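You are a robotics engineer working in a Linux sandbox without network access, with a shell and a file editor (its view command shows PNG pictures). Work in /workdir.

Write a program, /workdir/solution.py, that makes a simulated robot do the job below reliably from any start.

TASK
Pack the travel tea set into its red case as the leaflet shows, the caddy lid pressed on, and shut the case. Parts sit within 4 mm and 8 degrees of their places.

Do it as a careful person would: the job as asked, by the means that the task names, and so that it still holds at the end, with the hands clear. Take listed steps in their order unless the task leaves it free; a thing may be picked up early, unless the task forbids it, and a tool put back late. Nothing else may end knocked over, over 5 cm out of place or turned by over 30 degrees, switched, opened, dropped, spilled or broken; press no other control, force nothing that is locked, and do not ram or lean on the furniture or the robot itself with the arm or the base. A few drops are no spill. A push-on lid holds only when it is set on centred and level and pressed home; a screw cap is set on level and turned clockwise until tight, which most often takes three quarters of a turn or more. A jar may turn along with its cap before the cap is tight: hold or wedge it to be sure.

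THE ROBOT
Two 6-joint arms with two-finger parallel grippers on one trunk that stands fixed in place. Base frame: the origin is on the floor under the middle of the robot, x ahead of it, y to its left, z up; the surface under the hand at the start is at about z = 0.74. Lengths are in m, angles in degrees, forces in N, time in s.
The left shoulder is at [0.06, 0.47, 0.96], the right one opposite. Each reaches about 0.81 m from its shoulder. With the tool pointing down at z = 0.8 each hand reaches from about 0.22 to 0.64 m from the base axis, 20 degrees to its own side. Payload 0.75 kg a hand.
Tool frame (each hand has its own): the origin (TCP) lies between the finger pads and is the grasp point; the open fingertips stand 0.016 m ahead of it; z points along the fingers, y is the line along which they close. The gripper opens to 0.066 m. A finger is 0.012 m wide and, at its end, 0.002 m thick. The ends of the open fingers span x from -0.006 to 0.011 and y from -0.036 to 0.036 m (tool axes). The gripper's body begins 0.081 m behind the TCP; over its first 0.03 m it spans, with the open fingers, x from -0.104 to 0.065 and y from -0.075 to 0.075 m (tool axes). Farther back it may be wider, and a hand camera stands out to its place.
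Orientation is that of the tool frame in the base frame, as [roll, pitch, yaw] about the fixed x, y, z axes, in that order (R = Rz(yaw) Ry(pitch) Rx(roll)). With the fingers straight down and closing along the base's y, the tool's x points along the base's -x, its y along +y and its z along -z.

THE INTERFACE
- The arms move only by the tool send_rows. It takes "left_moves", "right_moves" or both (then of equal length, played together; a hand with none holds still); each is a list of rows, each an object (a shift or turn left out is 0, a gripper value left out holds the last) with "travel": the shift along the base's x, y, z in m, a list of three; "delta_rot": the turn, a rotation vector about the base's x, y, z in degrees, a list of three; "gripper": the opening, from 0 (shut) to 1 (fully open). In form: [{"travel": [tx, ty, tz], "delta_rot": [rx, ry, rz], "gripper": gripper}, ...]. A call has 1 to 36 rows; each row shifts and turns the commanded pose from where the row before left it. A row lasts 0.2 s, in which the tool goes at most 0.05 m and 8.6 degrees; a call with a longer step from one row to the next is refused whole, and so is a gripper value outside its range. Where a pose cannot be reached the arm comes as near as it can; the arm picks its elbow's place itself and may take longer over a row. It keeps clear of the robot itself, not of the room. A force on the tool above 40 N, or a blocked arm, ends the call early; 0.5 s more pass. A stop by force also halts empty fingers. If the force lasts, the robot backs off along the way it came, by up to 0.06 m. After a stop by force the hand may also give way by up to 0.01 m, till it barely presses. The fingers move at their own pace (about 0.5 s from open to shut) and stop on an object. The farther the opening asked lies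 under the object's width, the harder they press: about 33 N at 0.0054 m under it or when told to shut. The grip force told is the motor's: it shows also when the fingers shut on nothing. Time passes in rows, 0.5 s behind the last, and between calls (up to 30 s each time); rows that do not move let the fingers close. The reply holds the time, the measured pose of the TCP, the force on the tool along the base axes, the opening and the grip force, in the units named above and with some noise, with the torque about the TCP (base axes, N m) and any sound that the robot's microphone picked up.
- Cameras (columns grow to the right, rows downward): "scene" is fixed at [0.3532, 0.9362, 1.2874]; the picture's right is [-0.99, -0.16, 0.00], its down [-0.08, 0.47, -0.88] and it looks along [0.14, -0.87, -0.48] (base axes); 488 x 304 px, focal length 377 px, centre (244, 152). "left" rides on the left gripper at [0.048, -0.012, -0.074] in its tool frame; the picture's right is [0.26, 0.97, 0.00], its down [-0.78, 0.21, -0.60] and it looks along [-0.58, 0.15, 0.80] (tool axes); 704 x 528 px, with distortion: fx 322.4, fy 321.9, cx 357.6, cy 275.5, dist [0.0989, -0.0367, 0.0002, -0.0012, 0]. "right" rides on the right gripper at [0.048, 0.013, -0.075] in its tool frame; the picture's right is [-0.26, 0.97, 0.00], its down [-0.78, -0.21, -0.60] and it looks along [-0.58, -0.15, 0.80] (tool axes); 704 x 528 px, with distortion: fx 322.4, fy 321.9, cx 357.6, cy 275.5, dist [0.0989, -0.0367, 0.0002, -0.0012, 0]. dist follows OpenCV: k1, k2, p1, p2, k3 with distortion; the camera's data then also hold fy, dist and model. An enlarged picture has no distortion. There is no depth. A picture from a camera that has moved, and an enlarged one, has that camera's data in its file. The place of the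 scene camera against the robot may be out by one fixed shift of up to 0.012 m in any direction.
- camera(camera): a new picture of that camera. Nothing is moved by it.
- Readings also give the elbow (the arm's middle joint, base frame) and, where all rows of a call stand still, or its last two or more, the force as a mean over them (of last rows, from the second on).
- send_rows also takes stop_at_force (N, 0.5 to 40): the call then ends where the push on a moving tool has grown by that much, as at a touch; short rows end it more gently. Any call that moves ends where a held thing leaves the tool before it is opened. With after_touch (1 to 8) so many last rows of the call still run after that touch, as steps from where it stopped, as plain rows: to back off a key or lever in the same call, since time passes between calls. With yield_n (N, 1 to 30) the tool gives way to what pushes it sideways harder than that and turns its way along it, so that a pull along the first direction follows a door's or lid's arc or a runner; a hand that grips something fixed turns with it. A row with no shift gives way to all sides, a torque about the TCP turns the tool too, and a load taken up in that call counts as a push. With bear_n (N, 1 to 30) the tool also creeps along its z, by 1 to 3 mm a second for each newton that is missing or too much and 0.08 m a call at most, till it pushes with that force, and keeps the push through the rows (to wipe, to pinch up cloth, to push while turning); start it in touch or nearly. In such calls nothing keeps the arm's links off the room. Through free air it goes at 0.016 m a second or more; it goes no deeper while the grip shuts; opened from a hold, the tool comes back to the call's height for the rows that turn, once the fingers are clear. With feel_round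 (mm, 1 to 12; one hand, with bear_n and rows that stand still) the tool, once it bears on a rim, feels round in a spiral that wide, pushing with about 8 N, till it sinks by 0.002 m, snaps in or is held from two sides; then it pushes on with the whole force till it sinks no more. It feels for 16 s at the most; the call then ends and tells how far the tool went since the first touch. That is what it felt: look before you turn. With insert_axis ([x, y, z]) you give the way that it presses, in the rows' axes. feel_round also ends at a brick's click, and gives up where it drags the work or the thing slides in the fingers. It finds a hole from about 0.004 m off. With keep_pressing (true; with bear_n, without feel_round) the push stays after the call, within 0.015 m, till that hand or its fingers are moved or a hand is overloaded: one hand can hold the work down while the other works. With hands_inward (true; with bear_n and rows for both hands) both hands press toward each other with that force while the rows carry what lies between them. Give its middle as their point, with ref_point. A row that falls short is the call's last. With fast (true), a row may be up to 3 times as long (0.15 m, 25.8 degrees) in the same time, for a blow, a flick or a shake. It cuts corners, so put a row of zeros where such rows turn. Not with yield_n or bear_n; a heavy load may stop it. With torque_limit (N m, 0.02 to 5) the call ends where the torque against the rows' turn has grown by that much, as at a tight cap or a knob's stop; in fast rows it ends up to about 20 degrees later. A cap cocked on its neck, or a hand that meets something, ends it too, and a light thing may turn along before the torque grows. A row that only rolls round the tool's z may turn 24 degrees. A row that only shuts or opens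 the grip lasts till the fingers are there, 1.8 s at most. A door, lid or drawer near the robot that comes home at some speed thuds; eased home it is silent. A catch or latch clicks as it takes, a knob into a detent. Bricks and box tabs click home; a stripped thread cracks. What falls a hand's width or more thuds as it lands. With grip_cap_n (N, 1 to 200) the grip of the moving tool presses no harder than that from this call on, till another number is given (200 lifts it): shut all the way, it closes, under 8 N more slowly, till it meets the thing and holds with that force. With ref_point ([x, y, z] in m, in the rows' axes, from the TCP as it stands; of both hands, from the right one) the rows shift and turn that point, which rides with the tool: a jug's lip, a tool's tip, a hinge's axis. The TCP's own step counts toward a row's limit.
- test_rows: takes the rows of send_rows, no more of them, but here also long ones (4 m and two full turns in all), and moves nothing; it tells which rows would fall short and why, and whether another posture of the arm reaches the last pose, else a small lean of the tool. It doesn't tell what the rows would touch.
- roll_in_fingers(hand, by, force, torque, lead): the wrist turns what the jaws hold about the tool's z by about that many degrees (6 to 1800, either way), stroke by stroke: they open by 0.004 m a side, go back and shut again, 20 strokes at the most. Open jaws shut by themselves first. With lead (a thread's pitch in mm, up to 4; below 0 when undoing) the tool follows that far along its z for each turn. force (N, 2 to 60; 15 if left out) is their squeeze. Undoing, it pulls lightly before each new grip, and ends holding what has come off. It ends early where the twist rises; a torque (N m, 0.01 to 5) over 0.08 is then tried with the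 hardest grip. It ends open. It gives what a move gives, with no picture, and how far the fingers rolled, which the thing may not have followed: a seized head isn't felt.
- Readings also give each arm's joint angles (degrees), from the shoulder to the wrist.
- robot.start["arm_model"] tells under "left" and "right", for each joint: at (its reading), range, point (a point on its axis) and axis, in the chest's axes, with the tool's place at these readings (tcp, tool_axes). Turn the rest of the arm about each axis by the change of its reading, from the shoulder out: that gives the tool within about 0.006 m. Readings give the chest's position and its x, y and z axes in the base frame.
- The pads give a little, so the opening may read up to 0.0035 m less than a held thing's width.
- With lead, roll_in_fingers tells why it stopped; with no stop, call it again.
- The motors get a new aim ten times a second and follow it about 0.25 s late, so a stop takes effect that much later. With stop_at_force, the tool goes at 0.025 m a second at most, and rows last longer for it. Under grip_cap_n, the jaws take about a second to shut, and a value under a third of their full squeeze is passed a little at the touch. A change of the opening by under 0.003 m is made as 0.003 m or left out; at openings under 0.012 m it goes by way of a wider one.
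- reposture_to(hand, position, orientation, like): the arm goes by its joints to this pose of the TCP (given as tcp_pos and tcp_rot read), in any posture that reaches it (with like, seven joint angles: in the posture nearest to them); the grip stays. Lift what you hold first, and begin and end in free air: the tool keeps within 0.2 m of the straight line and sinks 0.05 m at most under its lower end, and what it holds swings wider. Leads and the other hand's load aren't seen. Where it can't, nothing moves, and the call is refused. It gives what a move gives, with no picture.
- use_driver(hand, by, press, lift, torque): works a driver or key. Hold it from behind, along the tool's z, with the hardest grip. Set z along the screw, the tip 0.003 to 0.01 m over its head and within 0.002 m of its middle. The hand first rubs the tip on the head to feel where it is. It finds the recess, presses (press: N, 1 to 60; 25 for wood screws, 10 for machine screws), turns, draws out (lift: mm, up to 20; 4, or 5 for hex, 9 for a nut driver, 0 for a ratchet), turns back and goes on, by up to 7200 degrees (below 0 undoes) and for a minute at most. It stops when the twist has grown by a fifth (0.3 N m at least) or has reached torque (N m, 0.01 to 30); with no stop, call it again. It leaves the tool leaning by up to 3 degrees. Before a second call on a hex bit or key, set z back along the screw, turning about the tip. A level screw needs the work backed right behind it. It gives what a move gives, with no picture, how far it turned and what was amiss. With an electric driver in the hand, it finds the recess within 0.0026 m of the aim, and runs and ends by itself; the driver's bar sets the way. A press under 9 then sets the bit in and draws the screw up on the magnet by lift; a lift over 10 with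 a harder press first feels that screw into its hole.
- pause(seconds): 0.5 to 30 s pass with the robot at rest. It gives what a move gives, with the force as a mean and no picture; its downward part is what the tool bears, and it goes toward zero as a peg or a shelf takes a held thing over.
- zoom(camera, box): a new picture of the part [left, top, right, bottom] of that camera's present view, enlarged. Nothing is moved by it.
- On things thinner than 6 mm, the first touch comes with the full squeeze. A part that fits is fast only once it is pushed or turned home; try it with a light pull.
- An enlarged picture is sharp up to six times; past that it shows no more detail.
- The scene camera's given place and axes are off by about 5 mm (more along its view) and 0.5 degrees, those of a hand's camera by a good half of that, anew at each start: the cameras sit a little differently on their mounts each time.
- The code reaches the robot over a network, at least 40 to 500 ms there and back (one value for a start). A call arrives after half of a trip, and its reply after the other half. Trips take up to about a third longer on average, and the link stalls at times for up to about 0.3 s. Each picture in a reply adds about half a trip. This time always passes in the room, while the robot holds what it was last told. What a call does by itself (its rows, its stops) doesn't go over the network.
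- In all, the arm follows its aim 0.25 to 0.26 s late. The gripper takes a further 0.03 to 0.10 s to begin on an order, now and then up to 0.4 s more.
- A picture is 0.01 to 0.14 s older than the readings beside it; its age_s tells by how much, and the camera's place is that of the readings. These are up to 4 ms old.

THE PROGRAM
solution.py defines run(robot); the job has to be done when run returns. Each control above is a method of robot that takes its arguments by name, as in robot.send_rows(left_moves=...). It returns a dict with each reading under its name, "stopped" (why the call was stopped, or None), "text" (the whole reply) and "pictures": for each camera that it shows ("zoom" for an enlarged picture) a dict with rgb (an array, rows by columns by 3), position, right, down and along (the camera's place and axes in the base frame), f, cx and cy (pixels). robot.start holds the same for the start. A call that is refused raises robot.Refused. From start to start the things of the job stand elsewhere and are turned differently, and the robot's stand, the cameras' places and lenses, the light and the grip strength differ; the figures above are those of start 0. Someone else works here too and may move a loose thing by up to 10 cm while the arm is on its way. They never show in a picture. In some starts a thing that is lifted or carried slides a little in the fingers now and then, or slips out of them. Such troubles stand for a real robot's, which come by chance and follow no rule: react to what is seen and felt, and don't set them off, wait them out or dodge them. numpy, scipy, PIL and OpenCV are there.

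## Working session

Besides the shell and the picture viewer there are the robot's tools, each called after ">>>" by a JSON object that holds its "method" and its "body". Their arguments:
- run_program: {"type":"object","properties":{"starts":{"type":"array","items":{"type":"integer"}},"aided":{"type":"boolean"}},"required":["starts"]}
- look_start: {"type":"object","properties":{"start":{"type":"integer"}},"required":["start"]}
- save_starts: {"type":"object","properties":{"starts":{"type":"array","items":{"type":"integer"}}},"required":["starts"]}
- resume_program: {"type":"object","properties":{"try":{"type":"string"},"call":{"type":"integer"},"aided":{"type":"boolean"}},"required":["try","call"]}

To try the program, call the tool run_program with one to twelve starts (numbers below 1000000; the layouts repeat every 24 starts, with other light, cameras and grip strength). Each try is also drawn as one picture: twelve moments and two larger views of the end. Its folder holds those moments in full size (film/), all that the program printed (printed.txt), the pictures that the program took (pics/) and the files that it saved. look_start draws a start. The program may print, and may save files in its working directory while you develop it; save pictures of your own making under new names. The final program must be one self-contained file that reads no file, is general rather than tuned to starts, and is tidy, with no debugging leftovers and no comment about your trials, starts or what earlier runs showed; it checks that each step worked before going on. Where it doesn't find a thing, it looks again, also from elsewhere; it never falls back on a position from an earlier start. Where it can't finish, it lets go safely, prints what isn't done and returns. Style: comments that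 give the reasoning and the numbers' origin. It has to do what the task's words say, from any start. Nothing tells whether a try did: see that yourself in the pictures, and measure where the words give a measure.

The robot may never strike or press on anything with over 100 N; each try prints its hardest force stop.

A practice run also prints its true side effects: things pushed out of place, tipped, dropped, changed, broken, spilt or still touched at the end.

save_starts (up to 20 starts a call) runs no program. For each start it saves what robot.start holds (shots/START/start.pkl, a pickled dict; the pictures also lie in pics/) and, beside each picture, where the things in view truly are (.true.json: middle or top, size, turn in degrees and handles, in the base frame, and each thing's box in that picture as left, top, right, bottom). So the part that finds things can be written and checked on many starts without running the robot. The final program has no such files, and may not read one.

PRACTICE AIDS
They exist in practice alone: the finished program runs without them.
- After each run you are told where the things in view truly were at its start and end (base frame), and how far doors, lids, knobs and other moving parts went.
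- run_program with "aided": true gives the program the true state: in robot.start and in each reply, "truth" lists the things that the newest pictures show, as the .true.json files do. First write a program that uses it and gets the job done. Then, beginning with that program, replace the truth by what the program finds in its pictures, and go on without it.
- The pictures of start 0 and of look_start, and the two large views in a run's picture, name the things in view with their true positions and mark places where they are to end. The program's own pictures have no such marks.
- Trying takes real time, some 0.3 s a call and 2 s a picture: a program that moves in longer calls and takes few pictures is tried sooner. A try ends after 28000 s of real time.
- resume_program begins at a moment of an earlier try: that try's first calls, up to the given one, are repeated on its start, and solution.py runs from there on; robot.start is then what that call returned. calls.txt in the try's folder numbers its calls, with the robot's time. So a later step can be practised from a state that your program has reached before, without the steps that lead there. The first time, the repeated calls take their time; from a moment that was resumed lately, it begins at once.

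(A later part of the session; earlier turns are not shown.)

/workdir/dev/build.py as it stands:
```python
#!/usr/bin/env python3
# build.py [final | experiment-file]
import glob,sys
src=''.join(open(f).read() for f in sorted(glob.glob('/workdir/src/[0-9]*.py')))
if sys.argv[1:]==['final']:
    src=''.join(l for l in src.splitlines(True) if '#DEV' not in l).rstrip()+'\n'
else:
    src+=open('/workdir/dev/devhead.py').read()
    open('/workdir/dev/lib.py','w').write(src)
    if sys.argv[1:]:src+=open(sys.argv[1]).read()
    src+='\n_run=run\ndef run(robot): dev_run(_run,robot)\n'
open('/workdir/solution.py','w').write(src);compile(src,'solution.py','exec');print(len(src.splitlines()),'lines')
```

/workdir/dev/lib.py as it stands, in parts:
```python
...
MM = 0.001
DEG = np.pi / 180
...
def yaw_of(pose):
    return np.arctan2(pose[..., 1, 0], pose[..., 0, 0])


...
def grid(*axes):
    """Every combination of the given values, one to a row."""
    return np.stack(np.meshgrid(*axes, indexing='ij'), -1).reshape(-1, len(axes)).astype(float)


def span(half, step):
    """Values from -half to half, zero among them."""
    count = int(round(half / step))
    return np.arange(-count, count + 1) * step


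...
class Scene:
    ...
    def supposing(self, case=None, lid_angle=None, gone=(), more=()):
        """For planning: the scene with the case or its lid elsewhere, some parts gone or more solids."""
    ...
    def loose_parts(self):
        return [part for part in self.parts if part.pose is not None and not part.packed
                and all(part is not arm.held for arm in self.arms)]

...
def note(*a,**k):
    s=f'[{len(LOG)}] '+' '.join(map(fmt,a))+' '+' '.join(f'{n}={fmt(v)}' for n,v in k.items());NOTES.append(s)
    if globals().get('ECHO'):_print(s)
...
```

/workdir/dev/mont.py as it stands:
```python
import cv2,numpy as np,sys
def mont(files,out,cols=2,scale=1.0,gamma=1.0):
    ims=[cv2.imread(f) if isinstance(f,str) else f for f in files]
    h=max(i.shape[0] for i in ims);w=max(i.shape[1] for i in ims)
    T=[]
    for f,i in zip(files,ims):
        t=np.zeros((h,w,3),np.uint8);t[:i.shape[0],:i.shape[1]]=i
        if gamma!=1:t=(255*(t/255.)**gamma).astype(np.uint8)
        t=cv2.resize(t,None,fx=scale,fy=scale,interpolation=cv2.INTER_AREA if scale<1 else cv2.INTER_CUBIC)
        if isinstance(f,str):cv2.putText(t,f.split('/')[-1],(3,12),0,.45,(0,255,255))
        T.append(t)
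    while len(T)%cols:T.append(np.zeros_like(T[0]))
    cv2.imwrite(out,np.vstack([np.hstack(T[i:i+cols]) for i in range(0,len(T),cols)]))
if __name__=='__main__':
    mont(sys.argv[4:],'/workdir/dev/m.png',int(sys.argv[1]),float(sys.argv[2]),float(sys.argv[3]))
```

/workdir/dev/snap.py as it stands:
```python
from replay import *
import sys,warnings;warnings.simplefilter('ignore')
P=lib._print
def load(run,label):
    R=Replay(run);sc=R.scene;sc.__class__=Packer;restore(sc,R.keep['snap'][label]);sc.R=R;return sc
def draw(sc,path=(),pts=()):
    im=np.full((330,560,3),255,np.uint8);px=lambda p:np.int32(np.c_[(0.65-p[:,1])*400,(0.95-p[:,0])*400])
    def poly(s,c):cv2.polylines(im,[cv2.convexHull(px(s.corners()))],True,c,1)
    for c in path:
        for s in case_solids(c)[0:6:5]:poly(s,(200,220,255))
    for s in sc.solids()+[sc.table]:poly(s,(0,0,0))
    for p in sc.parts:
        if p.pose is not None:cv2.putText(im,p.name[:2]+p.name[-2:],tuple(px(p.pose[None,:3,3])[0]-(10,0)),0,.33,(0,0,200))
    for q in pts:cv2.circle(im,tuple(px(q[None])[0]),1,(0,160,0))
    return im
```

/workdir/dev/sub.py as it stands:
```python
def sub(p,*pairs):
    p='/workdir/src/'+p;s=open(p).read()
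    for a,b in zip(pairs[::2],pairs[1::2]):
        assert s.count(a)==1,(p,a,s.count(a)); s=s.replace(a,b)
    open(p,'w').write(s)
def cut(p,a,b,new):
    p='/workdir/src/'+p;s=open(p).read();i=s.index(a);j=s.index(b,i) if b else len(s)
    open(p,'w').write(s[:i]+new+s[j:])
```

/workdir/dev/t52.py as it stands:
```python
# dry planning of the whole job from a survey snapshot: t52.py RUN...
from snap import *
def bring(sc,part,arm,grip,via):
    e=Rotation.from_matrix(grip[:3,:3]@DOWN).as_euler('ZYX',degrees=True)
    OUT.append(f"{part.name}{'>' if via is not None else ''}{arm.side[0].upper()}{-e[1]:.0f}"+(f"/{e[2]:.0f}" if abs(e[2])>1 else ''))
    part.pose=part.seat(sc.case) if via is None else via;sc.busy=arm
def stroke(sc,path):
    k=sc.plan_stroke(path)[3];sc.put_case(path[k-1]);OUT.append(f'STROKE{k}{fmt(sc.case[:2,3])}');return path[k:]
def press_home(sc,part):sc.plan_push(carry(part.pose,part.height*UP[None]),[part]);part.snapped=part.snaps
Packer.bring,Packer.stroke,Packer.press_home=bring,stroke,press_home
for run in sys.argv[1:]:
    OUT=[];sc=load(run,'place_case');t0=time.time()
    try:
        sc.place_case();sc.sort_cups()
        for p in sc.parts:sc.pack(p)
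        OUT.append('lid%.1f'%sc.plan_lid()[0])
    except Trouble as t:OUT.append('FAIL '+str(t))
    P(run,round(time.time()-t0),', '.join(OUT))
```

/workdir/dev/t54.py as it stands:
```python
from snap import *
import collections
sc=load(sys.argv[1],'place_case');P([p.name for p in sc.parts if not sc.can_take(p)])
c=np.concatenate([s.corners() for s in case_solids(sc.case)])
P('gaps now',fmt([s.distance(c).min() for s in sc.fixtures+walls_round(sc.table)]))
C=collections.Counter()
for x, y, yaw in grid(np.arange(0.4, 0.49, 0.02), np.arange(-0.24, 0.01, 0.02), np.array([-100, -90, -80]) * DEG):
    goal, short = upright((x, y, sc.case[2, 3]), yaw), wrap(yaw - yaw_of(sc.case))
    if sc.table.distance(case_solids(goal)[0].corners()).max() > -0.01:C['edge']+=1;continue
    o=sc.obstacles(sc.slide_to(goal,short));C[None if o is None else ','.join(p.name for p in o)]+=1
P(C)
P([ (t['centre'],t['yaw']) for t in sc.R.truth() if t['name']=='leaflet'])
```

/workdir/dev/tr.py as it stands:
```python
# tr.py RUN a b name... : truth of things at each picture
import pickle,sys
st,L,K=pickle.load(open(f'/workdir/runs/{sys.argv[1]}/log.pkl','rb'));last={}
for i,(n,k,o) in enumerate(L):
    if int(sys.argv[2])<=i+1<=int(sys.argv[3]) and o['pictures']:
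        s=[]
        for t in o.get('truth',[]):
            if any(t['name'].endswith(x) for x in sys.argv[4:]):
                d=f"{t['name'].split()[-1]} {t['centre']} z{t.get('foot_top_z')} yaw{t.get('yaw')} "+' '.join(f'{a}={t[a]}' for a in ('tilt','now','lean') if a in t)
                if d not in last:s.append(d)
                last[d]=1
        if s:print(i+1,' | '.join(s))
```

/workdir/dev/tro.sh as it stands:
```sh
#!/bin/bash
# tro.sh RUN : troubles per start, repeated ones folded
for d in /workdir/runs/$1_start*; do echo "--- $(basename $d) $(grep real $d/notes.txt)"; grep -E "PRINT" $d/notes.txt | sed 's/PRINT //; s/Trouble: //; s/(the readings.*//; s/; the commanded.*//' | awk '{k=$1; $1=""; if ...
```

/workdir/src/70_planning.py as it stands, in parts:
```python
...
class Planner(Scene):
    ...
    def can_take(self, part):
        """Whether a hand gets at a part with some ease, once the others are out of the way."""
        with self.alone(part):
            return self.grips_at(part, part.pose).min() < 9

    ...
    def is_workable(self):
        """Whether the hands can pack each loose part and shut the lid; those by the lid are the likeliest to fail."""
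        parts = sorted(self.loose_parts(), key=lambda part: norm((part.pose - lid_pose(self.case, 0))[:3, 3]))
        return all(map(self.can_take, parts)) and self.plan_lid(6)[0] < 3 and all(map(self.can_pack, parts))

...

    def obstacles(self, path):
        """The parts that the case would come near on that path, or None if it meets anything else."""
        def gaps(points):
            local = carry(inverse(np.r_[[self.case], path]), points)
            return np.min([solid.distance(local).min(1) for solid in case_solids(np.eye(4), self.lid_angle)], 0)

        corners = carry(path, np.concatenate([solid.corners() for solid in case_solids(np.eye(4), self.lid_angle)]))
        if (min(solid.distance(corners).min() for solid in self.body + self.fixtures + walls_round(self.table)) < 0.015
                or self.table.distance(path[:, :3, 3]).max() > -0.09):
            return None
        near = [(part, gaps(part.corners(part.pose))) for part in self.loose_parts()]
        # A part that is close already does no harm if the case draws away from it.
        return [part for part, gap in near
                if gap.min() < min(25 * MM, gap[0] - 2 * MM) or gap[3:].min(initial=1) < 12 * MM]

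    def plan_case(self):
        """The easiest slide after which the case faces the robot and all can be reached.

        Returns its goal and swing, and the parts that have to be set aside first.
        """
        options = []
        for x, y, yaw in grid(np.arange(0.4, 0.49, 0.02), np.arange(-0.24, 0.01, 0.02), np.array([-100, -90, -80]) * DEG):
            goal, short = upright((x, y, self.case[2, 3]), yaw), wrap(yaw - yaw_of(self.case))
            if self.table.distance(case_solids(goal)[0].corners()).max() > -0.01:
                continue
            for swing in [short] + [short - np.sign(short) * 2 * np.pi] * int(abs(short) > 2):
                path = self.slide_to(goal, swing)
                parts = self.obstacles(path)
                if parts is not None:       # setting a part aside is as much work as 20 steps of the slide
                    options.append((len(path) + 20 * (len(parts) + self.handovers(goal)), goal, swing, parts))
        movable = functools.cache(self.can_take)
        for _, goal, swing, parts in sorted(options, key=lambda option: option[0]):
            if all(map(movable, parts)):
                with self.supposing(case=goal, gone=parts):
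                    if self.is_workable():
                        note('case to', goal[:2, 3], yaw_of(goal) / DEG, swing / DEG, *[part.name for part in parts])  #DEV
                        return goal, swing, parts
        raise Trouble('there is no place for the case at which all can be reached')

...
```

>>> {"method": "run_program", "body": {"starts": [2,11,13,15,16,17,18,19,20,21,22,23], "aided": true}}

```text
start 2: the program ran to its end; ended at 1159 s after 785 calls; force stops 0; side effects: none; picture: runs/025_start2/film.png
truly, at the start (base frame, m): tea case middle [0.499, 0.003, 0.756], turned -86.0 degrees; clay teapot middle [0.389, -0.323, 0.769], turned 177.0 degrees; infuser basket middle [0.61, 0.214, 0.762], turned -5.0 degrees; teapot lid middle [0.377, -0.505, 0.752], turned -14.0 degrees; porcelain jug middle [0.334, 0.23, 0.774], turned -93.0 degrees; brass strainer middle [0.535, -0.277, 0.752], turned -8.0 degrees; small tea caddy middle [0.421, 0.275, 0.77], turned -134.0 degrees; caddy stopper middle [0.595, 0.461, 0.75], turned 58.0 degrees; small tea cup middle [0.611, 0.308, 0.758], turned 39.0 degrees; small tea cup middle [0.529, 0.306, 0.758], turned 7.0 degrees; small tea cup middle [0.645, -0.236, 0.758], turned -156.0 degrees; small tea cup middle [0.476, -0.372, 0.758], turned 43.0 degrees; bamboo tongs middle [0.42, 0.399, 0.748], turned 14.0 degrees; bamboo scoop middle [0.623, -0.378, 0.748], turned -74.0 degrees; caddy lid middle [0.421, -0.234, 0.756], turned 149.0 degrees; tea case lid middle [0.692, 0.015, 0.874], turned to 102.0 degrees (shut 0.0, open 102.0)
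truly, at the end (base frame, m): tea case middle [0.393, -0.02, 0.756], turned -91.0 degrees; clay teapot middle [0.445, 0.077, 0.783], turned -87.0 degrees; infuser basket middle [0.453, 0.076, 0.798], turned -22.0 degrees; teapot lid middle [0.453, 0.076, 0.826], turned -11.0 degrees; porcelain jug middle [0.446, -0.015, 0.787], turned -91.0 degrees; brass strainer middle [0.451, -0.015, 0.818], turned 17.0 degrees; small tea caddy middle [0.45, -0.104, 0.784], turned -118.0 degrees; small tea cup middle [0.33, 0.088, 0.772], turned 0.0 degrees; small tea cup middle [0.329, 0.016, 0.772], turned -35.0 degrees; small tea cup middle [0.327, -0.128, 0.772], turned 76.0 degrees; bamboo tongs middle [0.39, 0.037, 0.771], turned -91.0 degrees; bamboo scoop middle [0.389, -0.109, 0.771], turned 90.0 degrees; caddy lid middle [0.45, -0.104, 0.818], turned 148.0 degrees
truly, parts that move: tea case lid turns from 0 (shut) to 102 (open) degrees: 102 at the start, -0 to 102 on the way, -0 at the end
The tea set is packed and the case is shut.

start 11: the program ran to its end; ended at 1319 s after 844 calls; force stops 0; side effects: none; picture: runs/025_start11/film.png
truly, at the start (base frame, m): tea case middle [0.388, -0.052, 0.756], turned -89.0 degrees; clay teapot middle [0.376, -0.281, 0.769], turned -57.0 degrees; infuser basket middle [0.435, 0.394, 0.762], turned -95.0 degrees; teapot lid middle [0.673, -0.367, 0.752], turned -179.0 degrees; porcelain jug middle [0.32, 0.269, 0.774], turned -89.0 degrees; brass strainer middle [0.391, -0.445, 0.752], turned 7.0 degrees; small tea caddy middle [0.543, 0.313, 0.77], turned -87.0 degrees; caddy stopper middle [0.425, 0.269, 0.75], turned -141.0 degrees; small tea cup middle [0.469, 0.169, 0.758],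 turned 78.0 degrees; small tea cup middle [0.336, 0.166, 0.758], turned -37.0 degrees; small tea cup middle [0.281, -0.413, 0.758], turned 62.0 degrees; small tea cup middle [0.469, -0.259, 0.758], turned 4.0 degrees; bamboo tongs middle [0.587, 0.14, 0.748], turned 153.0 degrees; bamboo scoop middle [0.546, -0.35, 0.748], turned 34.0 degrees; caddy lid middle [0.337, -0.53, 0.756], turned 90.0 degrees; tea case lid middle [0.581, -0.049, 0.874], turned to 102.0 degrees (shut 0.0, open 102.0)
truly, at the end (base frame, m): tea case middle [0.387, -0.048, 0.756], turned -90.0 degrees; clay teapot middle [0.438, 0.05, 0.783], turned -92.0 degrees; infuser basket middle [0.446, 0.049, 0.798], turned -137.0 degrees; teapot lid middle [0.446, 0.05, 0.826], turned -134.0 degrees; porcelain jug middle [0.44, -0.043, 0.787], turned -90.0 degrees; brass strainer middle [0.445, -0.043, 0.818], turned 52.0 degrees; small tea caddy middle [0.446, -0.132, 0.784], turned -134.0 degrees; small tea cup middle [0.323, 0.06, 0.772], turned 36.0 degrees; small tea cup middle [0.323, -0.013, 0.772], turned -48.0 degrees; small tea cup middle [0.324, -0.155, 0.772], turned 92.0 degrees; small tea cup middle [0.324, -0.084, 0.772], turned 56.0 degrees; bamboo tongs middle [0.384, 0.009, 0.771], turned -90.0 degrees; bamboo scoop middle [0.384, -0.138, 0.771], turned 90.0 degrees; caddy lid middle [0.446, -0.132, 0.818], turned 150.0 degrees; tea case lid middle [0.385, -0.048, 0.829], turned to -0.0 degrees (shut 0.0, open 102.0)
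truly, parts that move: tea case lid turns from 0 (shut) to 102 (open) degrees: 102 at the start, -0 to 102 on the way, -0 at the end
The tea set is packed and the case is shut.

start 13: the program ran to its end; ended at 782 s after 451 calls; force stops 0; side effects: none; picture: runs/025_start13/film.png
truly, at the start (base frame, m): tea case middle [0.389, -0.061, 0.756], turned -94.0 degrees; clay teapot middle [0.326, -0.353, 0.769], turned 148.0 degrees; infuser basket middle [0.506, 0.214, 0.762], turned 77.0 degrees; teapot lid middle [0.45, -0.302, 0.752], turned -77.0 degrees; porcelain jug middle [0.297, 0.258, 0.774], turned -143.0 degrees; small tea caddy middle [0.535, 0.312, 0.77], turned -85.0 degrees; caddy stopper middle [0.407, 0.426, 0.75], turned -147.0 degrees; small tea cup middle [0.404, 0.219, 0.758], turned 63.0 degrees; small tea cup middle [0.291, 0.166, 0.758], turned 174.0 degrees; small tea cup middle [0.516, -0.402, 0.758], turned -163.0 degrees; small tea cup middle [0.397, -0.454, 0.758], turned 176.0 degrees; bamboo tongs middle [0.597, 0.258, 0.748], turned 89.0 degrees; bamboo scoop middle [0.545, -0.543, 0.748], turned 99.0 degrees; caddy lid middle [0.305, -0.471, 0.756], turned 179.0 degrees; tea case lid middle [0.582, -0.075, 0.874], turned to 102.0 degrees (shut 0.0, open 102.0); leaflet middle [0.742, 0.381, 0.873], turned -85.0 degrees
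truly, at the end (base frame, m): tea case middle [0.392, -0.062, 0.756], turned -93.0 degrees; clay teapot middle [0.45, 0.034, 0.783], turned -99.0 degrees; infuser basket middle [0.457, 0.034, 0.798], turned 62.0 degrees; teapot lid middle [0.458, 0.034, 0.826], turned -5.0 degrees; porcelain jug middle [0.445, -0.059, 0.787], turned -93.0 degrees; small tea caddy middle [0.535, 0.312, 0.77], turned -85.0 degrees; caddy stopper middle [0.407, 0.426, 0.75], turned -147.0 degrees; small tea cup middle [0.404, 0.219, 0.758], turned 63.0 degrees; small tea cup middle [0.291, 0.166, 0.758], turned 174.0 degrees; small tea cup middle [0.516, -0.402, 0.758], turned -163.0 degrees; small tea cup middle [0.397, -0.454, 0.758], turned 176.0 degrees; bamboo tongs middle [0.392, -0.003, 0.771], turned -93.0 degrees; bamboo scoop middle [0.381, -0.151, 0.771], turned -94.0 degrees; caddy lid middle [0.305, -0.471, 0.756], turned 179.0 degrees; leaflet middle [0.742, 0.381, 0.873], turned -85.0 degrees
truly, parts that move: tea case lid turns from 0 (shut) to 102 (open) degrees: 102 at the start, 102 to 102 on the way, 102 at the end
Not done, as no way on was found. The case is not shut. Not

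start 15: the program ran to its end; ended at 1923 s after 1194 calls; force stops 3, the hardest at 40 N; side effects: none; picture: runs/025_start15/film.png
truly, at the start (base frame, m): tea case middle [0.504, -0.048, 0.756], turned 94.0 degrees; clay teapot middle [0.29, -0.391, 0.769], turned -92.0 degrees; infuser basket middle [0.576, 0.382, 0.762], turned -84.0 degrees; teapot lid middle [0.425, -0.318, 0.752], turned 167.0 degrees; porcelain jug middle [0.322, 0.373, 0.774], turned 149.0 degrees; brass strainer middle [0.587, -0.282, 0.752], turned 61.0 degrees; small tea caddy middle [0.412, 0.337, 0.77], turned 10.0 degrees; caddy stopper middle [0.484, 0.298, 0.75], turned 158.0 degrees; small tea cup middle [0.355, 0.219, 0.758], turned 151.0 degrees; small tea cup middle [0.501, 0.408, 0.758], turned 80.0 degrees; small tea cup middle [0.563, -0.391, 0.758], turned -30.0 degrees; small tea cup middle [0.376, -0.536, 0.758], turned 155.0 degrees; bamboo tongs middle [0.604, 0.201, 0.748], turned 102.0 degrees; bamboo scoop middle [0.475, -0.479, 0.748], turned 82.0 degrees; caddy lid middle [0.275, -0.54, 0.756], turned 54.0 degrees; tea case lid middle [0.311, -0.063, 0.874], turned to 102.0 degrees (shut 0.0, open 102.0)
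truly, at the end (base frame, m): tea case middle [0.41, -0.043, 0.756], turned -100.0 degrees; clay teapot middle [0.477, 0.045, 0.783], turned -100.0 degrees; infuser basket middle [0.483, 0.045, 0.798], turned -120.0 degrees; teapot lid middle [0.483, 0.045, 0.826], turned -102.0 degrees; porcelain jug middle [0.464, -0.045, 0.787], turned -100.0 degrees; brass strainer middle [0.469, -0.046, 0.818], turned 74.0 degrees; small tea caddy middle [0.46, -0.142, 0.792], turned 80.0 degrees; caddy stopper middle [0.484, 0.298, 0.75], turned 158.0 degrees; small tea cup middle [0.355, 0.219, 0.758], turned 151.0 degrees; small tea cup middle [0.501, 0.408, 0.758], turned 80.0 degrees; small tea cup middle [0.563, -0.391, 0.758], turned -30.0 degrees; small tea cup middle [0.376, -0.536, 0.758], turned 155.0 degrees; bamboo tongs middle [0.415, 0.014, 0.771], turned -100.0 degrees; bamboo scoop middle [0.389, -0.131, 0.771], turned 80.0 degrees; caddy lid middle [0.275, -0.54, 0.756], turned 54.0 degrees
truly, parts that move: tea case lid turns from 0 (shut) to 102 (open) degrees: 102 at the start, 102 to 102 on the way, 102 at the end
Not done, as no way on was found. The case is not shut. Not

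start 16: the program ran to its end; ended at 1449 s after 757 calls; force stops 0; side effects: none; picture: runs/025_start16/film.png
truly, at the start (base frame, m): tea case middle [0.382, -0.072, 0.756], turned -92.0 degrees; clay teapot middle [0.418, -0.316, 0.769], turned -92.0 degrees; infuser basket middle [0.627, 0.266, 0.762], turned 90.0 degrees; teapot lid middle [0.435, -0.598, 0.752], turned 71.0 degrees; porcelain jug middle [0.316, 0.304, 0.774], turned 7.0 degrees; brass strainer middle [0.37, -0.438, 0.752], turned -7.0 degrees; small tea caddy middle [0.631, 0.172, 0.77], turned 147.0 degrees; caddy stopper middle [0.373, 0.448, 0.75], turned -102.0 degrees; small tea cup middle [0.475, 0.157, 0.758], turned -112.0 degrees; small tea cup middle [0.632, 0.377, 0.758], turned 168.0 degrees; small tea cup middle [0.305, -0.328, 0.758], turned 63.0 degrees; bamboo tongs middle [0.449, 0.414, 0.748], turned -77.0 degrees; bamboo scoop middle [0.288, -0.514, 0.748], turned 65.0 degrees; caddy lid middle [0.738, -0.194, 0.756], turned -3.0 degrees; tea case lid middle [0.575, -0.08, 0.874], turned to 102.0 degrees (shut 0.0, open 102.0); leaflet middle [0.794, 0.322, 0.873], turned -86.0 degrees
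truly, at the end (base frame, m): tea case middle [0.384, -0.072, 0.756], turned -92.0 degrees; clay teapot middle [0.438, 0.024, 0.783], turned -91.0 degrees; porcelain jug middle [0.437, -0.068, 0.787], turned -93.0 degrees; brass strainer middle [0.35, -0.164, 0.782], turned 33.0 degrees; small tea caddy middle [0.631, 0.172, 0.77], turned 147.0 degrees; caddy stopper middle [0.373, 0.448, 0.75], turned -102.0 degrees; small tea cup middle [0.475, 0.157, 0.758], turned -112.0 degrees; small tea cup middle [0.632, 0.377, 0.758], turned 168.0 degrees; small tea cup middle [0.654, -0.427, 0.758], turned -12.0 degrees; small tea cup middle [0.305, -0.328, 0.758], turned 63.0 degrees; bamboo tongs middle [0.382, -0.014, 0.771], turned -92.0 degrees; bamboo scoop middle [0.384, -0.162, 0.773], turned -92.0 degrees; caddy lid middle [0.738, -0.194, 0.756], turned -3.0 degrees
truly, parts that move: tea case lid turns from 0 (shut) to 102 (open) degrees: 102 at the start, 102 to 102 on the way, 102 at the end
Not done, as no way on was found. The case is not shut. Not

start 17: the program ran to its end; ended at 2269 s after 1163 calls; force stops 0; side effects: none; picture: runs/025_start17/film.png
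truly, at the start (base frame, m): tea case middle [0.631, -0.121, 0.756], turned 100.0 degrees; clay teapot middle [0.412, -0.276, 0.769], turned 70.0 degrees; infuser basket middle [0.642, 0.107, 0.762], turned -109.0 degrees; teapot lid middle [0.515, -0.418, 0.752], turned 0.0 degrees; porcelain jug middle [0.403, 0.226, 0.774], turned 44.0 degrees; brass strainer middle [0.765, -0.362, 0.752], turned 41.0 degrees; small tea caddy middle [0.418, 0.046, 0.77], turned 90.0 degrees; caddy stopper middle [0.728, 0.224, 0.75], turned -65.0 degrees; small tea cup middle [0.492, 0.25, 0.758], turned 76.0 degrees; small tea cup middle [0.501, 0.101, 0.758], turned -73.0 degrees; small tea cup middle [0.496, -0.619, 0.758], turned -72.0 degrees; small tea cup middle [0.431, -0.424, 0.758], turned 111.0 degrees; bamboo tongs middle [0.643, 0.287, 0.748], turned -92.0 degrees; bamboo scoop middle [0.654, -0.434, 0.748], turned 70.0 degrees; caddy lid middle [0.578, -0.518, 0.756], turned -103.0 degrees; tea case lid middle [0.441, -0.153, 0.874], turned to 102.0 degrees (shut 0.0, open 102.0)
truly, at the end (base frame, m): tea case middle [0.459, -0.133, 0.756], turned -94.0 degrees; clay teapot middle [0.517, -0.04, 0.783], turned -94.0 degrees; infuser basket middle [0.523, -0.04, 0.798], turned -130.0 degrees; teapot lid middle [0.523, -0.04, 0.826], turned 27.0 degrees; porcelain jug middle [0.512, -0.13, 0.787], turned -96.0 degrees; brass strainer middle [0.517, -0.131, 0.818], turned 13.0 degrees; small tea caddy middle [0.512, -0.221, 0.784], turned 148.0 degrees; small tea cup middle [0.398, -0.094, 0.772], turned 79.0 degrees; small tea cup middle [0.402, -0.022, 0.772], turned -83.0 degrees; small tea cup middle [0.388, -0.235, 0.772], turned -21.0 degrees; small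 tea cup middle [0.394, -0.165, 0.772], turned 148.0 degrees; bamboo tongs middle [0.46, -0.076, 0.771], turned -95.0 degrees; bamboo scoop middle [0.446, -0.223, 0.771], turned 86.0 degrees; caddy lid middle [0.512, -0.221, 0.818], turned -77.0 degrees; tea case lid middle [0.457, -0.133, 0.829], turned to -0.0 degrees (shut 0.0, open 102.0)
truly, parts that move: tea case lid turns from 0 (shut) to 102 (open) degrees: 102 at the start, -0 to 102 on the way, -0 at the end
The tea set is packed and the case is shut.

start 18: the program ran to its end; ended at 1566 s after 1067 calls; force stops 0; side effects: none; picture: runs/025_start18/film.png
truly, at the start (base frame, m): tea case middle [0.478, 0.0, 0.756], turned -97.0 degrees; clay teapot middle [0.32, -0.269, 0.769], turned 27.0 degrees; infuser basket middle [0.632, 0.248, 0.762], turned -21.0 degrees; teapot lid middle [0.4, -0.499, 0.752], turned -39.0 degrees; porcelain jug middle [0.37, 0.253, 0.774], turned -127.0 degrees; brass strainer middle [0.726, -0.321, 0.752], turned 128.0 degrees; small tea caddy middle [0.35, 0.361, 0.77], turned -102.0 degrees; caddy stopper middle [0.386, 0.493, 0.75], turned -123.0 degrees; small tea cup middle [0.465, 0.271, 0.758], turned -79.0 degrees; small tea cup middle [0.551, 0.26, 0.758], turned -178.0 degrees; small tea cup middle [0.485, -0.255, 0.758], turned -109.0 degrees; small tea cup middle [0.678, -0.228, 0.758], turned 142.0 degrees; bamboo tongs middle [0.607, 0.384, 0.748], turned 131.0 degrees; bamboo scoop middle [0.488, -0.365, 0.748], turned -22.0 degrees; caddy lid middle [0.395, -0.367, 0.756], turned -72.0 degrees; tea case lid middle [0.67, -0.022, 0.874], turned to 102.0 degrees (shut 0.0, open 102.0)
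truly, at the end (base frame, m): tea case middle [0.486, 0.004, 0.756], turned -97.0 degrees; clay teapot middle [0.548, 0.096, 0.783], turned -97.0 degrees; infuser basket middle [0.555, 0.096, 0.798], turned -41.0 degrees; teapot lid middle [0.555, 0.096, 0.826], turned 116.0 degrees; porcelain jug middle [0.539, 0.004, 0.787], turned -97.0 degrees; brass strainer middle [0.545, 0.004, 0.818], turned 162.0 degrees; small tea caddy middle [0.533, -0.086, 0.784], turned -168.0 degrees; small tea cup middle [0.435, 0.119, 0.772], turned -94.0 degrees; small tea cup middle [0.426, 0.046, 0.772], turned 147.0 degrees; small tea cup middle [0.418, -0.023, 0.772], turned 118.0 degrees; bamboo tongs middle [0.489, 0.063, 0.771], turned -97.0 degrees; bamboo scoop middle [0.469, -0.084, 0.771], turned 83.0 degrees; caddy lid middle [0.533, -0.086, 0.818], turned -88.0 degrees
truly, parts that move: tea case lid turns from 0 (shut) to 102 (open) degrees: 102 at the start, -0 to 102 on the way, -0 at the end
The tea set is packed and the case is shut.

start 19: the program ran to its end; ended at 1175 s after 762 calls; force stops 0; side effects: none; picture: runs/025_start19/film.png
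truly, at the start (base frame, m): tea case middle [0.46, -0.11, 0.756], turned -90.0 degrees; clay teapot middle [0.541, -0.466, 0.769], turned -40.0 degrees; infuser basket middle [0.557, 0.33, 0.762], turned -136.0 degrees; porcelain jug middle [0.392, 0.206, 0.774], turned 117.0 degrees; small tea caddy middle [0.426, 0.119, 0.77], turned -168.0 degrees; caddy stopper middle [0.375, 0.349, 0.75], turned -157.0 degrees; small tea cup middle [0.506, 0.112, 0.758], turned 46.0 degrees; small tea cup middle [0.494, 0.205, 0.758], turned -69.0 degrees; small tea cup middle [0.491, -0.366, 0.758], turned -97.0 degrees; small tea cup middle [0.32, -0.337, 0.758], turned 35.0 degrees; bamboo tongs middle [0.608, 0.17, 0.748], turned -86.0 degrees; bamboo scoop middle [0.327, -0.507, 0.748], turned -139.0 degrees; caddy lid middle [0.441, -0.474, 0.756], turned -94.0 degrees; tea case lid middle [0.653, -0.11, 0.874], turned to 102.0 degrees (shut 0.0, open 102.0); leaflet middle [0.755, 0.289, 0.873], turned -86.0 degrees
truly, at the end (base frame, m): tea case middle [0.458, -0.109, 0.756], turned -91.0 degrees; clay teapot middle [0.511, -0.011, 0.783], turned -89.0 degrees; infuser basket middle [0.517, -0.011, 0.798], turned 151.0 degrees; teapot lid middle [0.518, -0.01, 0.826], turned 55.0 degrees; porcelain jug middle [0.512, -0.104, 0.787], turned -87.0 degrees; brass strainer middle [0.518, -0.103, 0.818], turned 25.0 degrees; small tea caddy middle [0.516, -0.194, 0.784], turned -153.0 degrees; small tea cup middle [0.394, -0.071, 0.772], turned 25.0 degrees; small tea cup middle [0.396, 0.0, 0.772], turned -88.0 degrees; small tea cup middle [0.392, -0.216, 0.772], turned -69.0 degrees; bamboo tongs middle [0.455, -0.05, 0.771], turned -91.0 degrees; bamboo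 scoop middle [0.455, -0.199, 0.771], turned -91.0 degrees; caddy lid middle [0.516, -0.194, 0.818], turned -57.0 degrees; tea case lid middle [0.456, -0.109, 0.829], turned to -0.0 degrees (shut 0.0, open 102.0)
truly, parts that move: tea case lid turns from 0 (shut) to 102 (open) degrees: 102 at the start, -0 to 102 on the way, -0 at the end
The tea set is packed and the case is shut.

start 20: the program ran to its end; ended at 942 s after 676 calls; force stops 0; side effects: none; picture: runs/025_start20/film.png
truly, at the start (base frame, m): tea case middle [0.426, -0.065, 0.756], turned -89.0 degrees; clay teapot middle [0.389, -0.315, 0.769], turned -111.0 degrees; infuser basket middle [0.597, 0.18, 0.762], turned -161.0 degrees; teapot lid middle [0.722, -0.365, 0.752], turned 122.0 degrees; porcelain jug middle [0.29, 0.31, 0.774], turned -8.0 degrees; brass strainer middle [0.331, -0.59, 0.752], turned 13.0 degrees; small tea caddy middle [0.318, 0.186, 0.77], turned 86.0 degrees; caddy stopper middle [0.259, -0.036, 0.75], turned -38.0 degrees; small tea cup middle [0.429, 0.146, 0.758], turned 69.0 degrees; small tea cup middle [0.414, 0.409, 0.758], turned 19.0 degrees; small tea cup middle [0.569, -0.495, 0.758], turned -7.0 degrees; small tea cup middle [0.284, -0.283, 0.758], turned 82.0 degrees; bamboo tongs middle [0.497, 0.246, 0.748], turned 82.0 degrees; bamboo scoop middle [0.553, -0.391, 0.748], turned 100.0 degrees; caddy lid middle [0.405, -0.437, 0.756], turned -176.0 degrees; tea case lid middle [0.619, -0.062, 0.874], turned to 102.0 degrees (shut 0.0, open 102.0)
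truly, at the end (base frame, m): tea case middle [0.425, -0.062, 0.756], turned -90.0 degrees; clay teapot middle [0.476, 0.036, 0.783], turned -89.0 degrees; infuser basket middle [0.483, 0.037, 0.798], turned 174.0 degrees; teapot lid middle [0.483, 0.037, 0.826], turned 167.0 degrees; porcelain jug middle [0.478, -0.057, 0.787], turned -91.0 degrees; brass strainer middle [0.483, -0.057, 0.818], turned 171.0 degrees; small tea caddy middle [0.482, -0.146, 0.784], turned 15.0 degrees; small tea cup middle [0.36, -0.025, 0.772], turned 49.0 degrees; small tea cup middle [0.361, 0.045, 0.772], turned -21.0 degrees; small tea cup middle [0.361, -0.171, 0.772], turned 38.0 degrees; bamboo tongs middle [0.42, -0.004, 0.771], turned -90.0 degrees; bamboo scoop middle [0.419, -0.153, 0.771], turned -90.0 degrees; caddy lid middle [0.482, -0.146, 0.818], turned -137.0 degrees; tea case lid middle [0.422, -0.062, 0.829], turned to -0.0 degrees (shut 0.0, open 102.0)
truly, parts that move: tea case lid turns from 0 (shut) to 102 (open) degrees: 102 at the start, -0 to 102 on the way, -0 at the end
The tea set is packed and the case is shut.

start 21: the program ran to its end; ended at 533 s after 305 calls; force stops 0; side effects: none; picture: runs/025_start21/film.png
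truly, at the start (base frame, m): tea case middle [0.379, -0.059, 0.756], turned -85.0 degrees; clay teapot middle [0.44, -0.291, 0.769], turned -11.0 degrees; infuser basket middle [0.609, 0.059, 0.762], turned 168.0 degrees; teapot lid middle [0.347, -0.372, 0.752], turned 30.0 degrees; porcelain jug middle [0.379, 0.31, 0.774], turned 36.0 degrees; brass strainer middle [0.515, -0.509, 0.752], turned -151.0 degrees; small tea caddy middle [0.373, 0.206, 0.77], turned 87.0 degrees; caddy stopper middle [0.296, 0.252, 0.75], turned -167.0 degrees; small tea cup middle [0.481, 0.164, 0.758], turned 75.0 degrees; small tea cup middle [0.497, 0.446, 0.758], turned -147.0 degrees; small tea cup middle [0.619, -0.396, 0.758], turned -23.0 degrees; small tea cup middle [0.283, -0.502, 0.758], turned 178.0 degrees; bamboo tongs middle [0.588, 0.173, 0.748], turned -134.0 degrees; bamboo scoop middle [0.528, -0.37, 0.748], turned -81.0 degrees; caddy lid middle [0.369, -0.523, 0.756], turned -134.0 degrees; tea case lid middle [0.571, -0.043, 0.874], turned to 102.0 degrees (shut 0.0, open 102.0)
truly, at the end (base frame, m): tea case middle [0.379, -0.058, 0.756], turned -85.0 degrees; clay teapot middle [0.422, 0.044, 0.783], turned -85.0 degrees; infuser basket middle [0.609, 0.059, 0.762], turned 168.0 degrees; teapot lid middle [0.347, -0.372, 0.752], turned 30.0 degrees; porcelain jug middle [0.379, 0.31, 0.774], turned 36.0 degrees; brass strainer middle [0.515, -0.509, 0.752], turned -151.0 degrees; small tea caddy middle [0.373, 0.206, 0.77], turned 87.0 degrees; caddy stopper middle [0.296, 0.252, 0.75], turned -167.0 degrees; small tea cup middle [0.481, 0.164, 0.758], turned 75.0 degrees; small tea cup middle [0.497, 0.446, 0.758], turned -147.0 degrees; small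 tea cup middle [0.619, -0.396, 0.758], turned -23.0 degrees; small tea cup middle [0.283, -0.502, 0.758], turned 178.0 degrees; bamboo tongs middle [0.371, -0.002, 0.771], turned -85.0 degrees; bamboo scoop middle [0.381, -0.149, 0.771], turned -85.0 degrees; caddy lid middle [0.369, -0.523, 0.756], turned -134.0 degrees
truly, parts that move: tea case lid turns from 0 (shut) to 102 (open) degrees: 102 at the start, 102 to 102 on the way, 102 at the end
Not done, as no way on was found. The case is not shut. Not

start 22: the program ran to its end; ended at 1132 s after 816 calls; force stops 0; side effects: none; picture: runs/025_start22/film.png
truly, at the start (base frame, m): tea case middle [0.419, -0.021, 0.756], turned -81.0 degrees; clay teapot middle [0.443, -0.365, 0.769], turned -28.0 degrees; infuser basket middle [0.566, 0.221, 0.762], turned -60.0 degrees; teapot lid middle [0.68, -0.235, 0.752], turned -131.0 degrees; porcelain jug middle [0.459, 0.281, 0.774], turned 54.0 degrees; brass strainer middle [0.546, -0.336, 0.752], turned 95.0 degrees; small tea caddy middle [0.335, 0.28, 0.77], turned 159.0 degrees; caddy stopper middle [0.57, 0.462, 0.75], turned -88.0 degrees; small tea cup middle [0.473, 0.508, 0.758], turned 41.0 degrees; small tea cup middle [0.36, 0.397, 0.758], turned 1.0 degrees; small tea cup middle [0.324, -0.254, 0.758], turned -98.0 degrees; small tea cup middle [0.333, -0.331, 0.758], turned -108.0 degrees; bamboo tongs middle [0.494, 0.353, 0.748], turned 178.0 degrees; bamboo scoop middle [0.627, -0.403, 0.748], turned 2.0 degrees; caddy lid middle [0.336, -0.466, 0.756], turned -71.0 degrees; tea case lid middle [0.61, 0.009, 0.874], turned to 102.0 degrees (shut 0.0, open 102.0)
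truly, at the end (base frame, m): tea case middle [0.42, -0.02, 0.756], turned -81.0 degrees; clay teapot middle [0.456, 0.084, 0.783], turned -80.0 degrees; infuser basket middle [0.463, 0.085, 0.798], turned -74.0 degrees; teapot lid middle [0.463, 0.084, 0.826], turned -88.0 degrees; porcelain jug middle [0.472, -0.007, 0.787], turned -82.0 degrees; brass strainer middle [0.478, -0.006, 0.818], turned 129.0 degrees; small tea caddy middle [0.489, -0.095, 0.784], turned 161.0 degrees; small tea cup middle [0.341, 0.076, 0.772], turned -12.0 degrees; small tea cup middle [0.352, 0.005, 0.772], turned -49.0 degrees; bamboo tongs middle [0.407, 0.036, 0.771], turned -81.0 degrees; bamboo scoop middle [0.43, -0.108, 0.771], turned 100.0 degrees; caddy lid middle [0.489, -0.095, 0.818], turned 48.0 degrees
truly, parts that move: tea case lid turns from 0 (shut) to 102 (open) degrees: 102 at the start, -0 to 102 on the way, -0 at the end
The tea set is packed and the case is shut.

start 23: the program ran to its end; ended at 1343 s after 835 calls; force stops 0; side effects: none; picture: runs/025_start23/film.png
truly, at the start (base frame, m): tea case middle [0.431, 0.003, 0.756], turned -97.0 degrees; clay teapot middle [0.369, -0.255, 0.769], turned -85.0 degrees; infuser basket middle [0.36, 0.258, 0.762], turned -93.0 degrees; teapot lid middle [0.518, -0.483, 0.752], turned -49.0 degrees; porcelain jug middle [0.457, 0.495, 0.774], turned 3.0 degrees; brass strainer middle [0.647, -0.206, 0.752], turned -3.0 degrees; small tea caddy middle [0.3, 0.372, 0.77], turned 168.0 degrees; caddy stopper middle [0.41, 0.38, 0.75], turned 127.0 degrees; small tea cup middle [0.451, 0.253, 0.758], turned -145.0 degrees; small tea cup middle [0.621, 0.434, 0.758], turned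 14.0 degrees; small tea cup middle [0.521, -0.274, 0.758], turned -64.0 degrees; small tea cup middle [0.423, -0.364, 0.758], turned -63.0 degrees; bamboo tongs middle [0.596, 0.227, 0.748], turned -23.0 degrees; bamboo scoop middle [0.599, -0.37, 0.748], turned -90.0 degrees; caddy lid middle [0.41, -0.461, 0.756], turned -21.0 degrees; tea case lid middle [0.623, -0.022, 0.874], turned to 102.0 degrees (shut 0.0, open 102.0)
truly, at the end (base frame, m): tea case middle [0.431, 0.006, 0.756], turned -98.0 degrees; clay teapot middle [0.496, 0.097, 0.783], turned -99.0 degrees; infuser basket middle [0.502, 0.096, 0.798], turned -94.0 degrees; teapot lid middle [0.502, 0.096, 0.826], turned 57.0 degrees; porcelain jug middle [0.485, 0.005, 0.787], turned -98.0 degrees; brass strainer middle [0.491, 0.005, 0.818], turned -47.0 degrees; small tea caddy middle [0.478, -0.085, 0.784], turned -98.0 degrees; small tea cup middle [0.373, 0.05, 0.772], turned -172.0 degrees; small tea cup middle [0.382, 0.122, 0.772], turned -27.0 degrees; small tea cup middle [0.363, -0.019, 0.772], turned -27.0 degrees; small tea cup middle [0.352, -0.092, 0.772], turned -32.0 degrees; bamboo tongs middle [0.436, 0.065, 0.771], turned -98.0 degrees; bamboo scoop middle [0.415, -0.082, 0.771], turned -98.0 degrees; caddy lid middle [0.478, -0.085, 0.818], turned 10.0 degrees
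truly, parts that move: tea case lid turns from 0 (shut) to 102 (open) degrees: 102 at the start, -0 to 102 on the way, -0 at the end
The tea set is packed and the case is shut.
```

```bash
cd /workdir && cp -r src /tmp/src_025 && bash dev/tro.sh 025 100
```

```text
--- 025_start11 [844] real 1837.51 cpu 102.52 
[842]  The tea set is packed and the case is shut. x1
--- 025_start13 [451] real 973.51 cpu 83.24 
[76]  there is no place for the case at which all can be reached x14
[447]  Not done, as no way on was found. The case is not shut. Not packed: strainer, caddy, stopper,
--- 025_start15 [1194] real 2108.41 cpu 272.01 
[78]  the strainer is not where it was x1
[132]  the left arm: stopped in row 1 (left hand): the force on the tool passed its limit at 40 N x1
[241]  the tongs is not where it was x1
[340]  the right arm: stopped in row 5 (right hand): the force on the tool passed its limit at 40 N 
[823]  the caddy is not where it was x1
[896]  the caddy is nowhere to be seen x2
[971]  the left arm: stopped in row 5 (left hand): the force on the tool passed its limit at 40 N x1
[1043]  the caddy is nowhere to be seen x3
[1190]  Not done, as no way on was found. The case is not shut. Not packed: caddy, stopper, caddy li
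--- 025_start16 [757] real 1470.15 cpu 100.00 
[210]  the teapot lid is not where it was x1
[311]  the right arm: stopped in row 24 (right hand): the held thing left the tool x1
[384]  the strainer is nowhere to be seen x6
[753]  Not done, as no way on was found. The case is not shut. Not packed: strainer, caddy, stopper,
--- 025_start17 [1163] real 2600.62 cpu 250.90 
[219]  the left arm: stopped in row 4 (left hand): the held thing left the tool x1
[226]  the left arm: fell short x1
[1161]  The tea set is packed and the case is shut. x1
--- 025_start18 [1067] real 2029.16 cpu 114.68 
[290]  the basket is not where it was x1
[503]  the case is not where it was x1
[521]  the caddy is not where it was x1
[854]  the tongs has left its place x1
[1065]  The tea set is packed and the case is shut. x1
--- 025_start19 [762] real 1619.30 cpu 101.99 
[760]  The tea set is packed and the case is shut. x1
--- 025_start2 [785] real 1613.02 cpu 118.63 
[783]  The tea set is packed and the case is shut. x1
--- 025_start20 [676] real 1308.27 cpu 69.87 
[674]  The tea set is packed and the case is shut. x1
--- 025_start21 [305] real 699.91 cpu 83.63 
[105]  there is no place for the case at which all can be reached x14
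[301]  Not done, as no way on was found. The case is not shut. Not packed: basket, teapot lid, jug, 
--- 025_start22 [816] real 1613.41 cpu 93.60 
[814]  The tea set is packed and the case is shut. x1
--- 025_start23 [835] real 1810.89 cpu 121.93 
[833]  The tea set is packed and the case is shut. x1
```

```bash
cd /workdir/dev && python3 t54.py 025_start13; python3 t54.py 025_start21; cat > /tmp/t.py <<'EOF'
import sys;sys.path.insert(0,'/workdir/dev')
from snap import *
from mont import mont
ims=[]
for r in ('025_start13','025_start21'):
    sc=load(r,'place_case');ims+=[draw(sc),cv2.imread(f'/workdir/runs/{r}/pics/000_scene.png')]
mont(ims,'/workdir/dev/m.png',2)
EOF
python3 /tmp/t.py; python3 tr.py 025_start13 0 80 strainer
```

```text
['strainer']
gaps now [0.1,0.31,0.63,0.46]
Counter({'teapot,teapot lid,strainer,cup 2': 44, 'strainer': 44, 'teapot lid,strainer': 38, 'teapot,teapot lid,strainer': 34, 'strainer,cup 1': 19, 'teapot,teapot lid,strainer,cup 2,cup 3': 5, None: 5, 'tongs,basket,strainer,cup 1': 2, 'tongs,strainer,cup 1': 2, 'tongs,basket,strainer,cup 1,cup 4': 1, 'strainer,cup 4': 1})
[([0.742, 0.381, 0.873], -85.0)]
['basket']
gaps now [0.1,0.32,0.62,0.47]
Counter({None: 53, 'scoop,teapot,basket,teapot lid,cup 3': 43, 'teapot,basket': 35, 'tongs,basket,cup 2': 21, 'scoop,teapot,basket,teapot lid': 18, 'tongs,basket,caddy,cup 2': 9, 'scoop,teapot,basket': 5, 'tongs,basket': 4, 'teapot,basket,teapot lid': 3, 'tongs,teapot,basket': 2, 'basket': 2})
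[([0.763, 0.22, 0.873], -87.0)]
14 strainer [0.604, -0.211, 0.752] z[0.74, 0.764] yaw-129.0 tilt=0
```

View /workdir/dev/m.png

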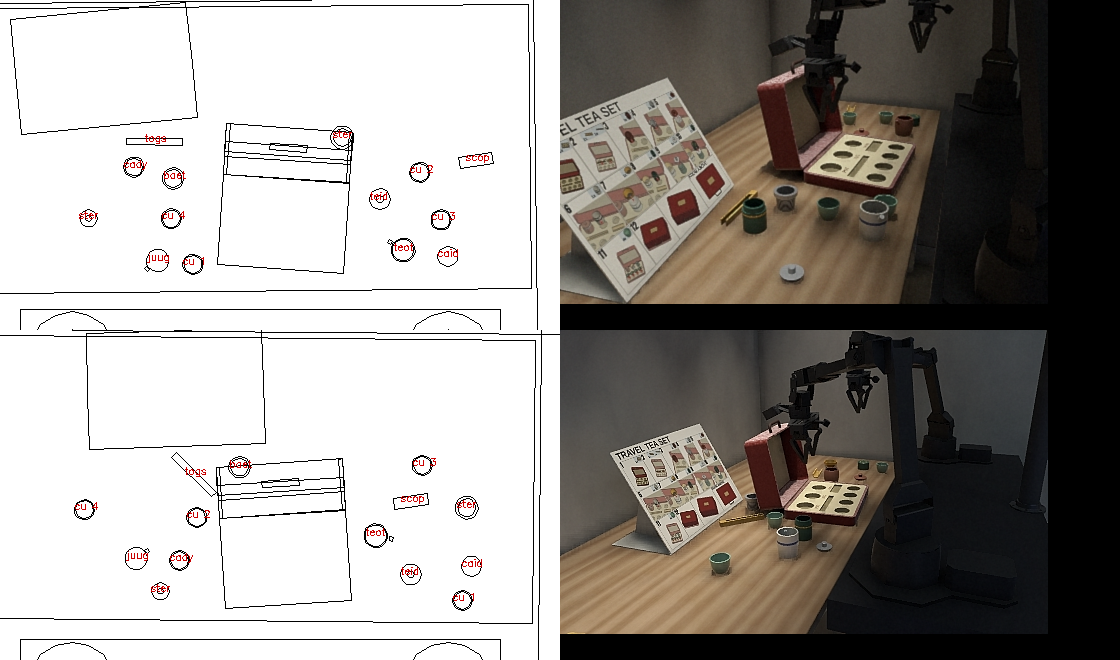

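```bash
cd /workdir && cat > /tmp/e1.py <<'EOF'
import sys;sys.path.insert(0,'/workdir/dev')
from sub import *
sub('70_planning.py',
'''    def obstacles(self, path):
        """The parts that the case would come near on that path, or None if it meets anything else."""''',
'''    def obstacles(self, path, movable):
        """Those of the movable parts that the case would come near on that path, or None if it meets anything else."""''',
'''        # A part that is close already does no harm if the case draws away from it.
        return [part for part, gap in near
                if gap.min() < min(25 * MM, gap[0] - 2 * MM) or gap[3:].min(initial=1) < 12 * MM]
''','''        # A part that is close already does no harm if the case draws away from it.
        if any(gap.min() < min(10 * MM, gap[0] - MM) for part, gap in near if part not in movable):
            return None
        return [part for part, gap in near if part in movable
                and (gap.min() < min(25 * MM, gap[0] - 2 * MM) or gap[3:].min(initial=1) < 12 * MM)]
''',
'''        options = []
        for x, y, yaw in grid(np.arange(0.4, 0.49, 0.02), np.arange(-0.24, 0.01, 0.02), np.array([-100, -90, -80]) * DEG):
''','''        options, movable = [], [part for part in self.loose_parts() if self.can_take(part)]
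        for x, y, yaw in grid(np.arange(0.36, 0.49, 0.02), span(0.24, 0.02), np.array([-100, -90, -80]) * DEG):
''',
"parts = self.obstacles(path)\n","parts = self.obstacles(path, movable)\n",
'''        movable = functools.cache(self.can_take)
        for _, goal, swing, parts in sorted(options, key=lambda option: option[0]):
            if all(map(movable, parts)):
                with self.supposing(case=goal, gone=parts):
                    if self.is_workable():
                        note('case to', goal[:2, 3], yaw_of(goal) / DEG, swing / DEG, *[part.name for part in parts])  #DEV
                        return goal, swing, parts
''','''        for _, goal, swing, parts in sorted(options, key=lambda option: option[0]):
            with self.supposing(case=goal, gone=parts):
                if self.is_workable():
                    note('case to', goal[:2, 3], yaw_of(goal) / DEG, swing / DEG, *[part.name for part in parts])  #DEV
                    return goal, swing, parts
''')
EOF
python3 /tmp/e1.py; python3 dev/build.py; cd dev; (python3 t52.py 025_start13 > /tmp/o1 &  python3 t52.py 025_start21 > /tmp/o2; wait; cat /tmp/o1 /tmp/o2)
```

```text
2336 lines
025_start13 48 basket>L10, cup 1>L5, STROKE10[0.38,0.], tongsL-20, scoopR5, teapotR35, basketL10, teapot lidR30, jugL10, strainerR15, caddyL25, stopperL25, caddy lidR10, cup 1L10, cup 2L10, cup 3R10, cup 4R5, lid0.5
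025_start21 100 teapot>R5, STROKE8[0.38,-0.14], tongs>L10/-10, tongsL15, scoopR-5, teapotR10, basketL40, teapot lidR-0, jug>L10, jugR15, strainerR10, caddy>L10, caddyR15, stopper>L-0, stopperR10, caddy lidR-0, cup 1L10, cup 2L20, cup 3R5, cup 4R-5, lid0.4
```

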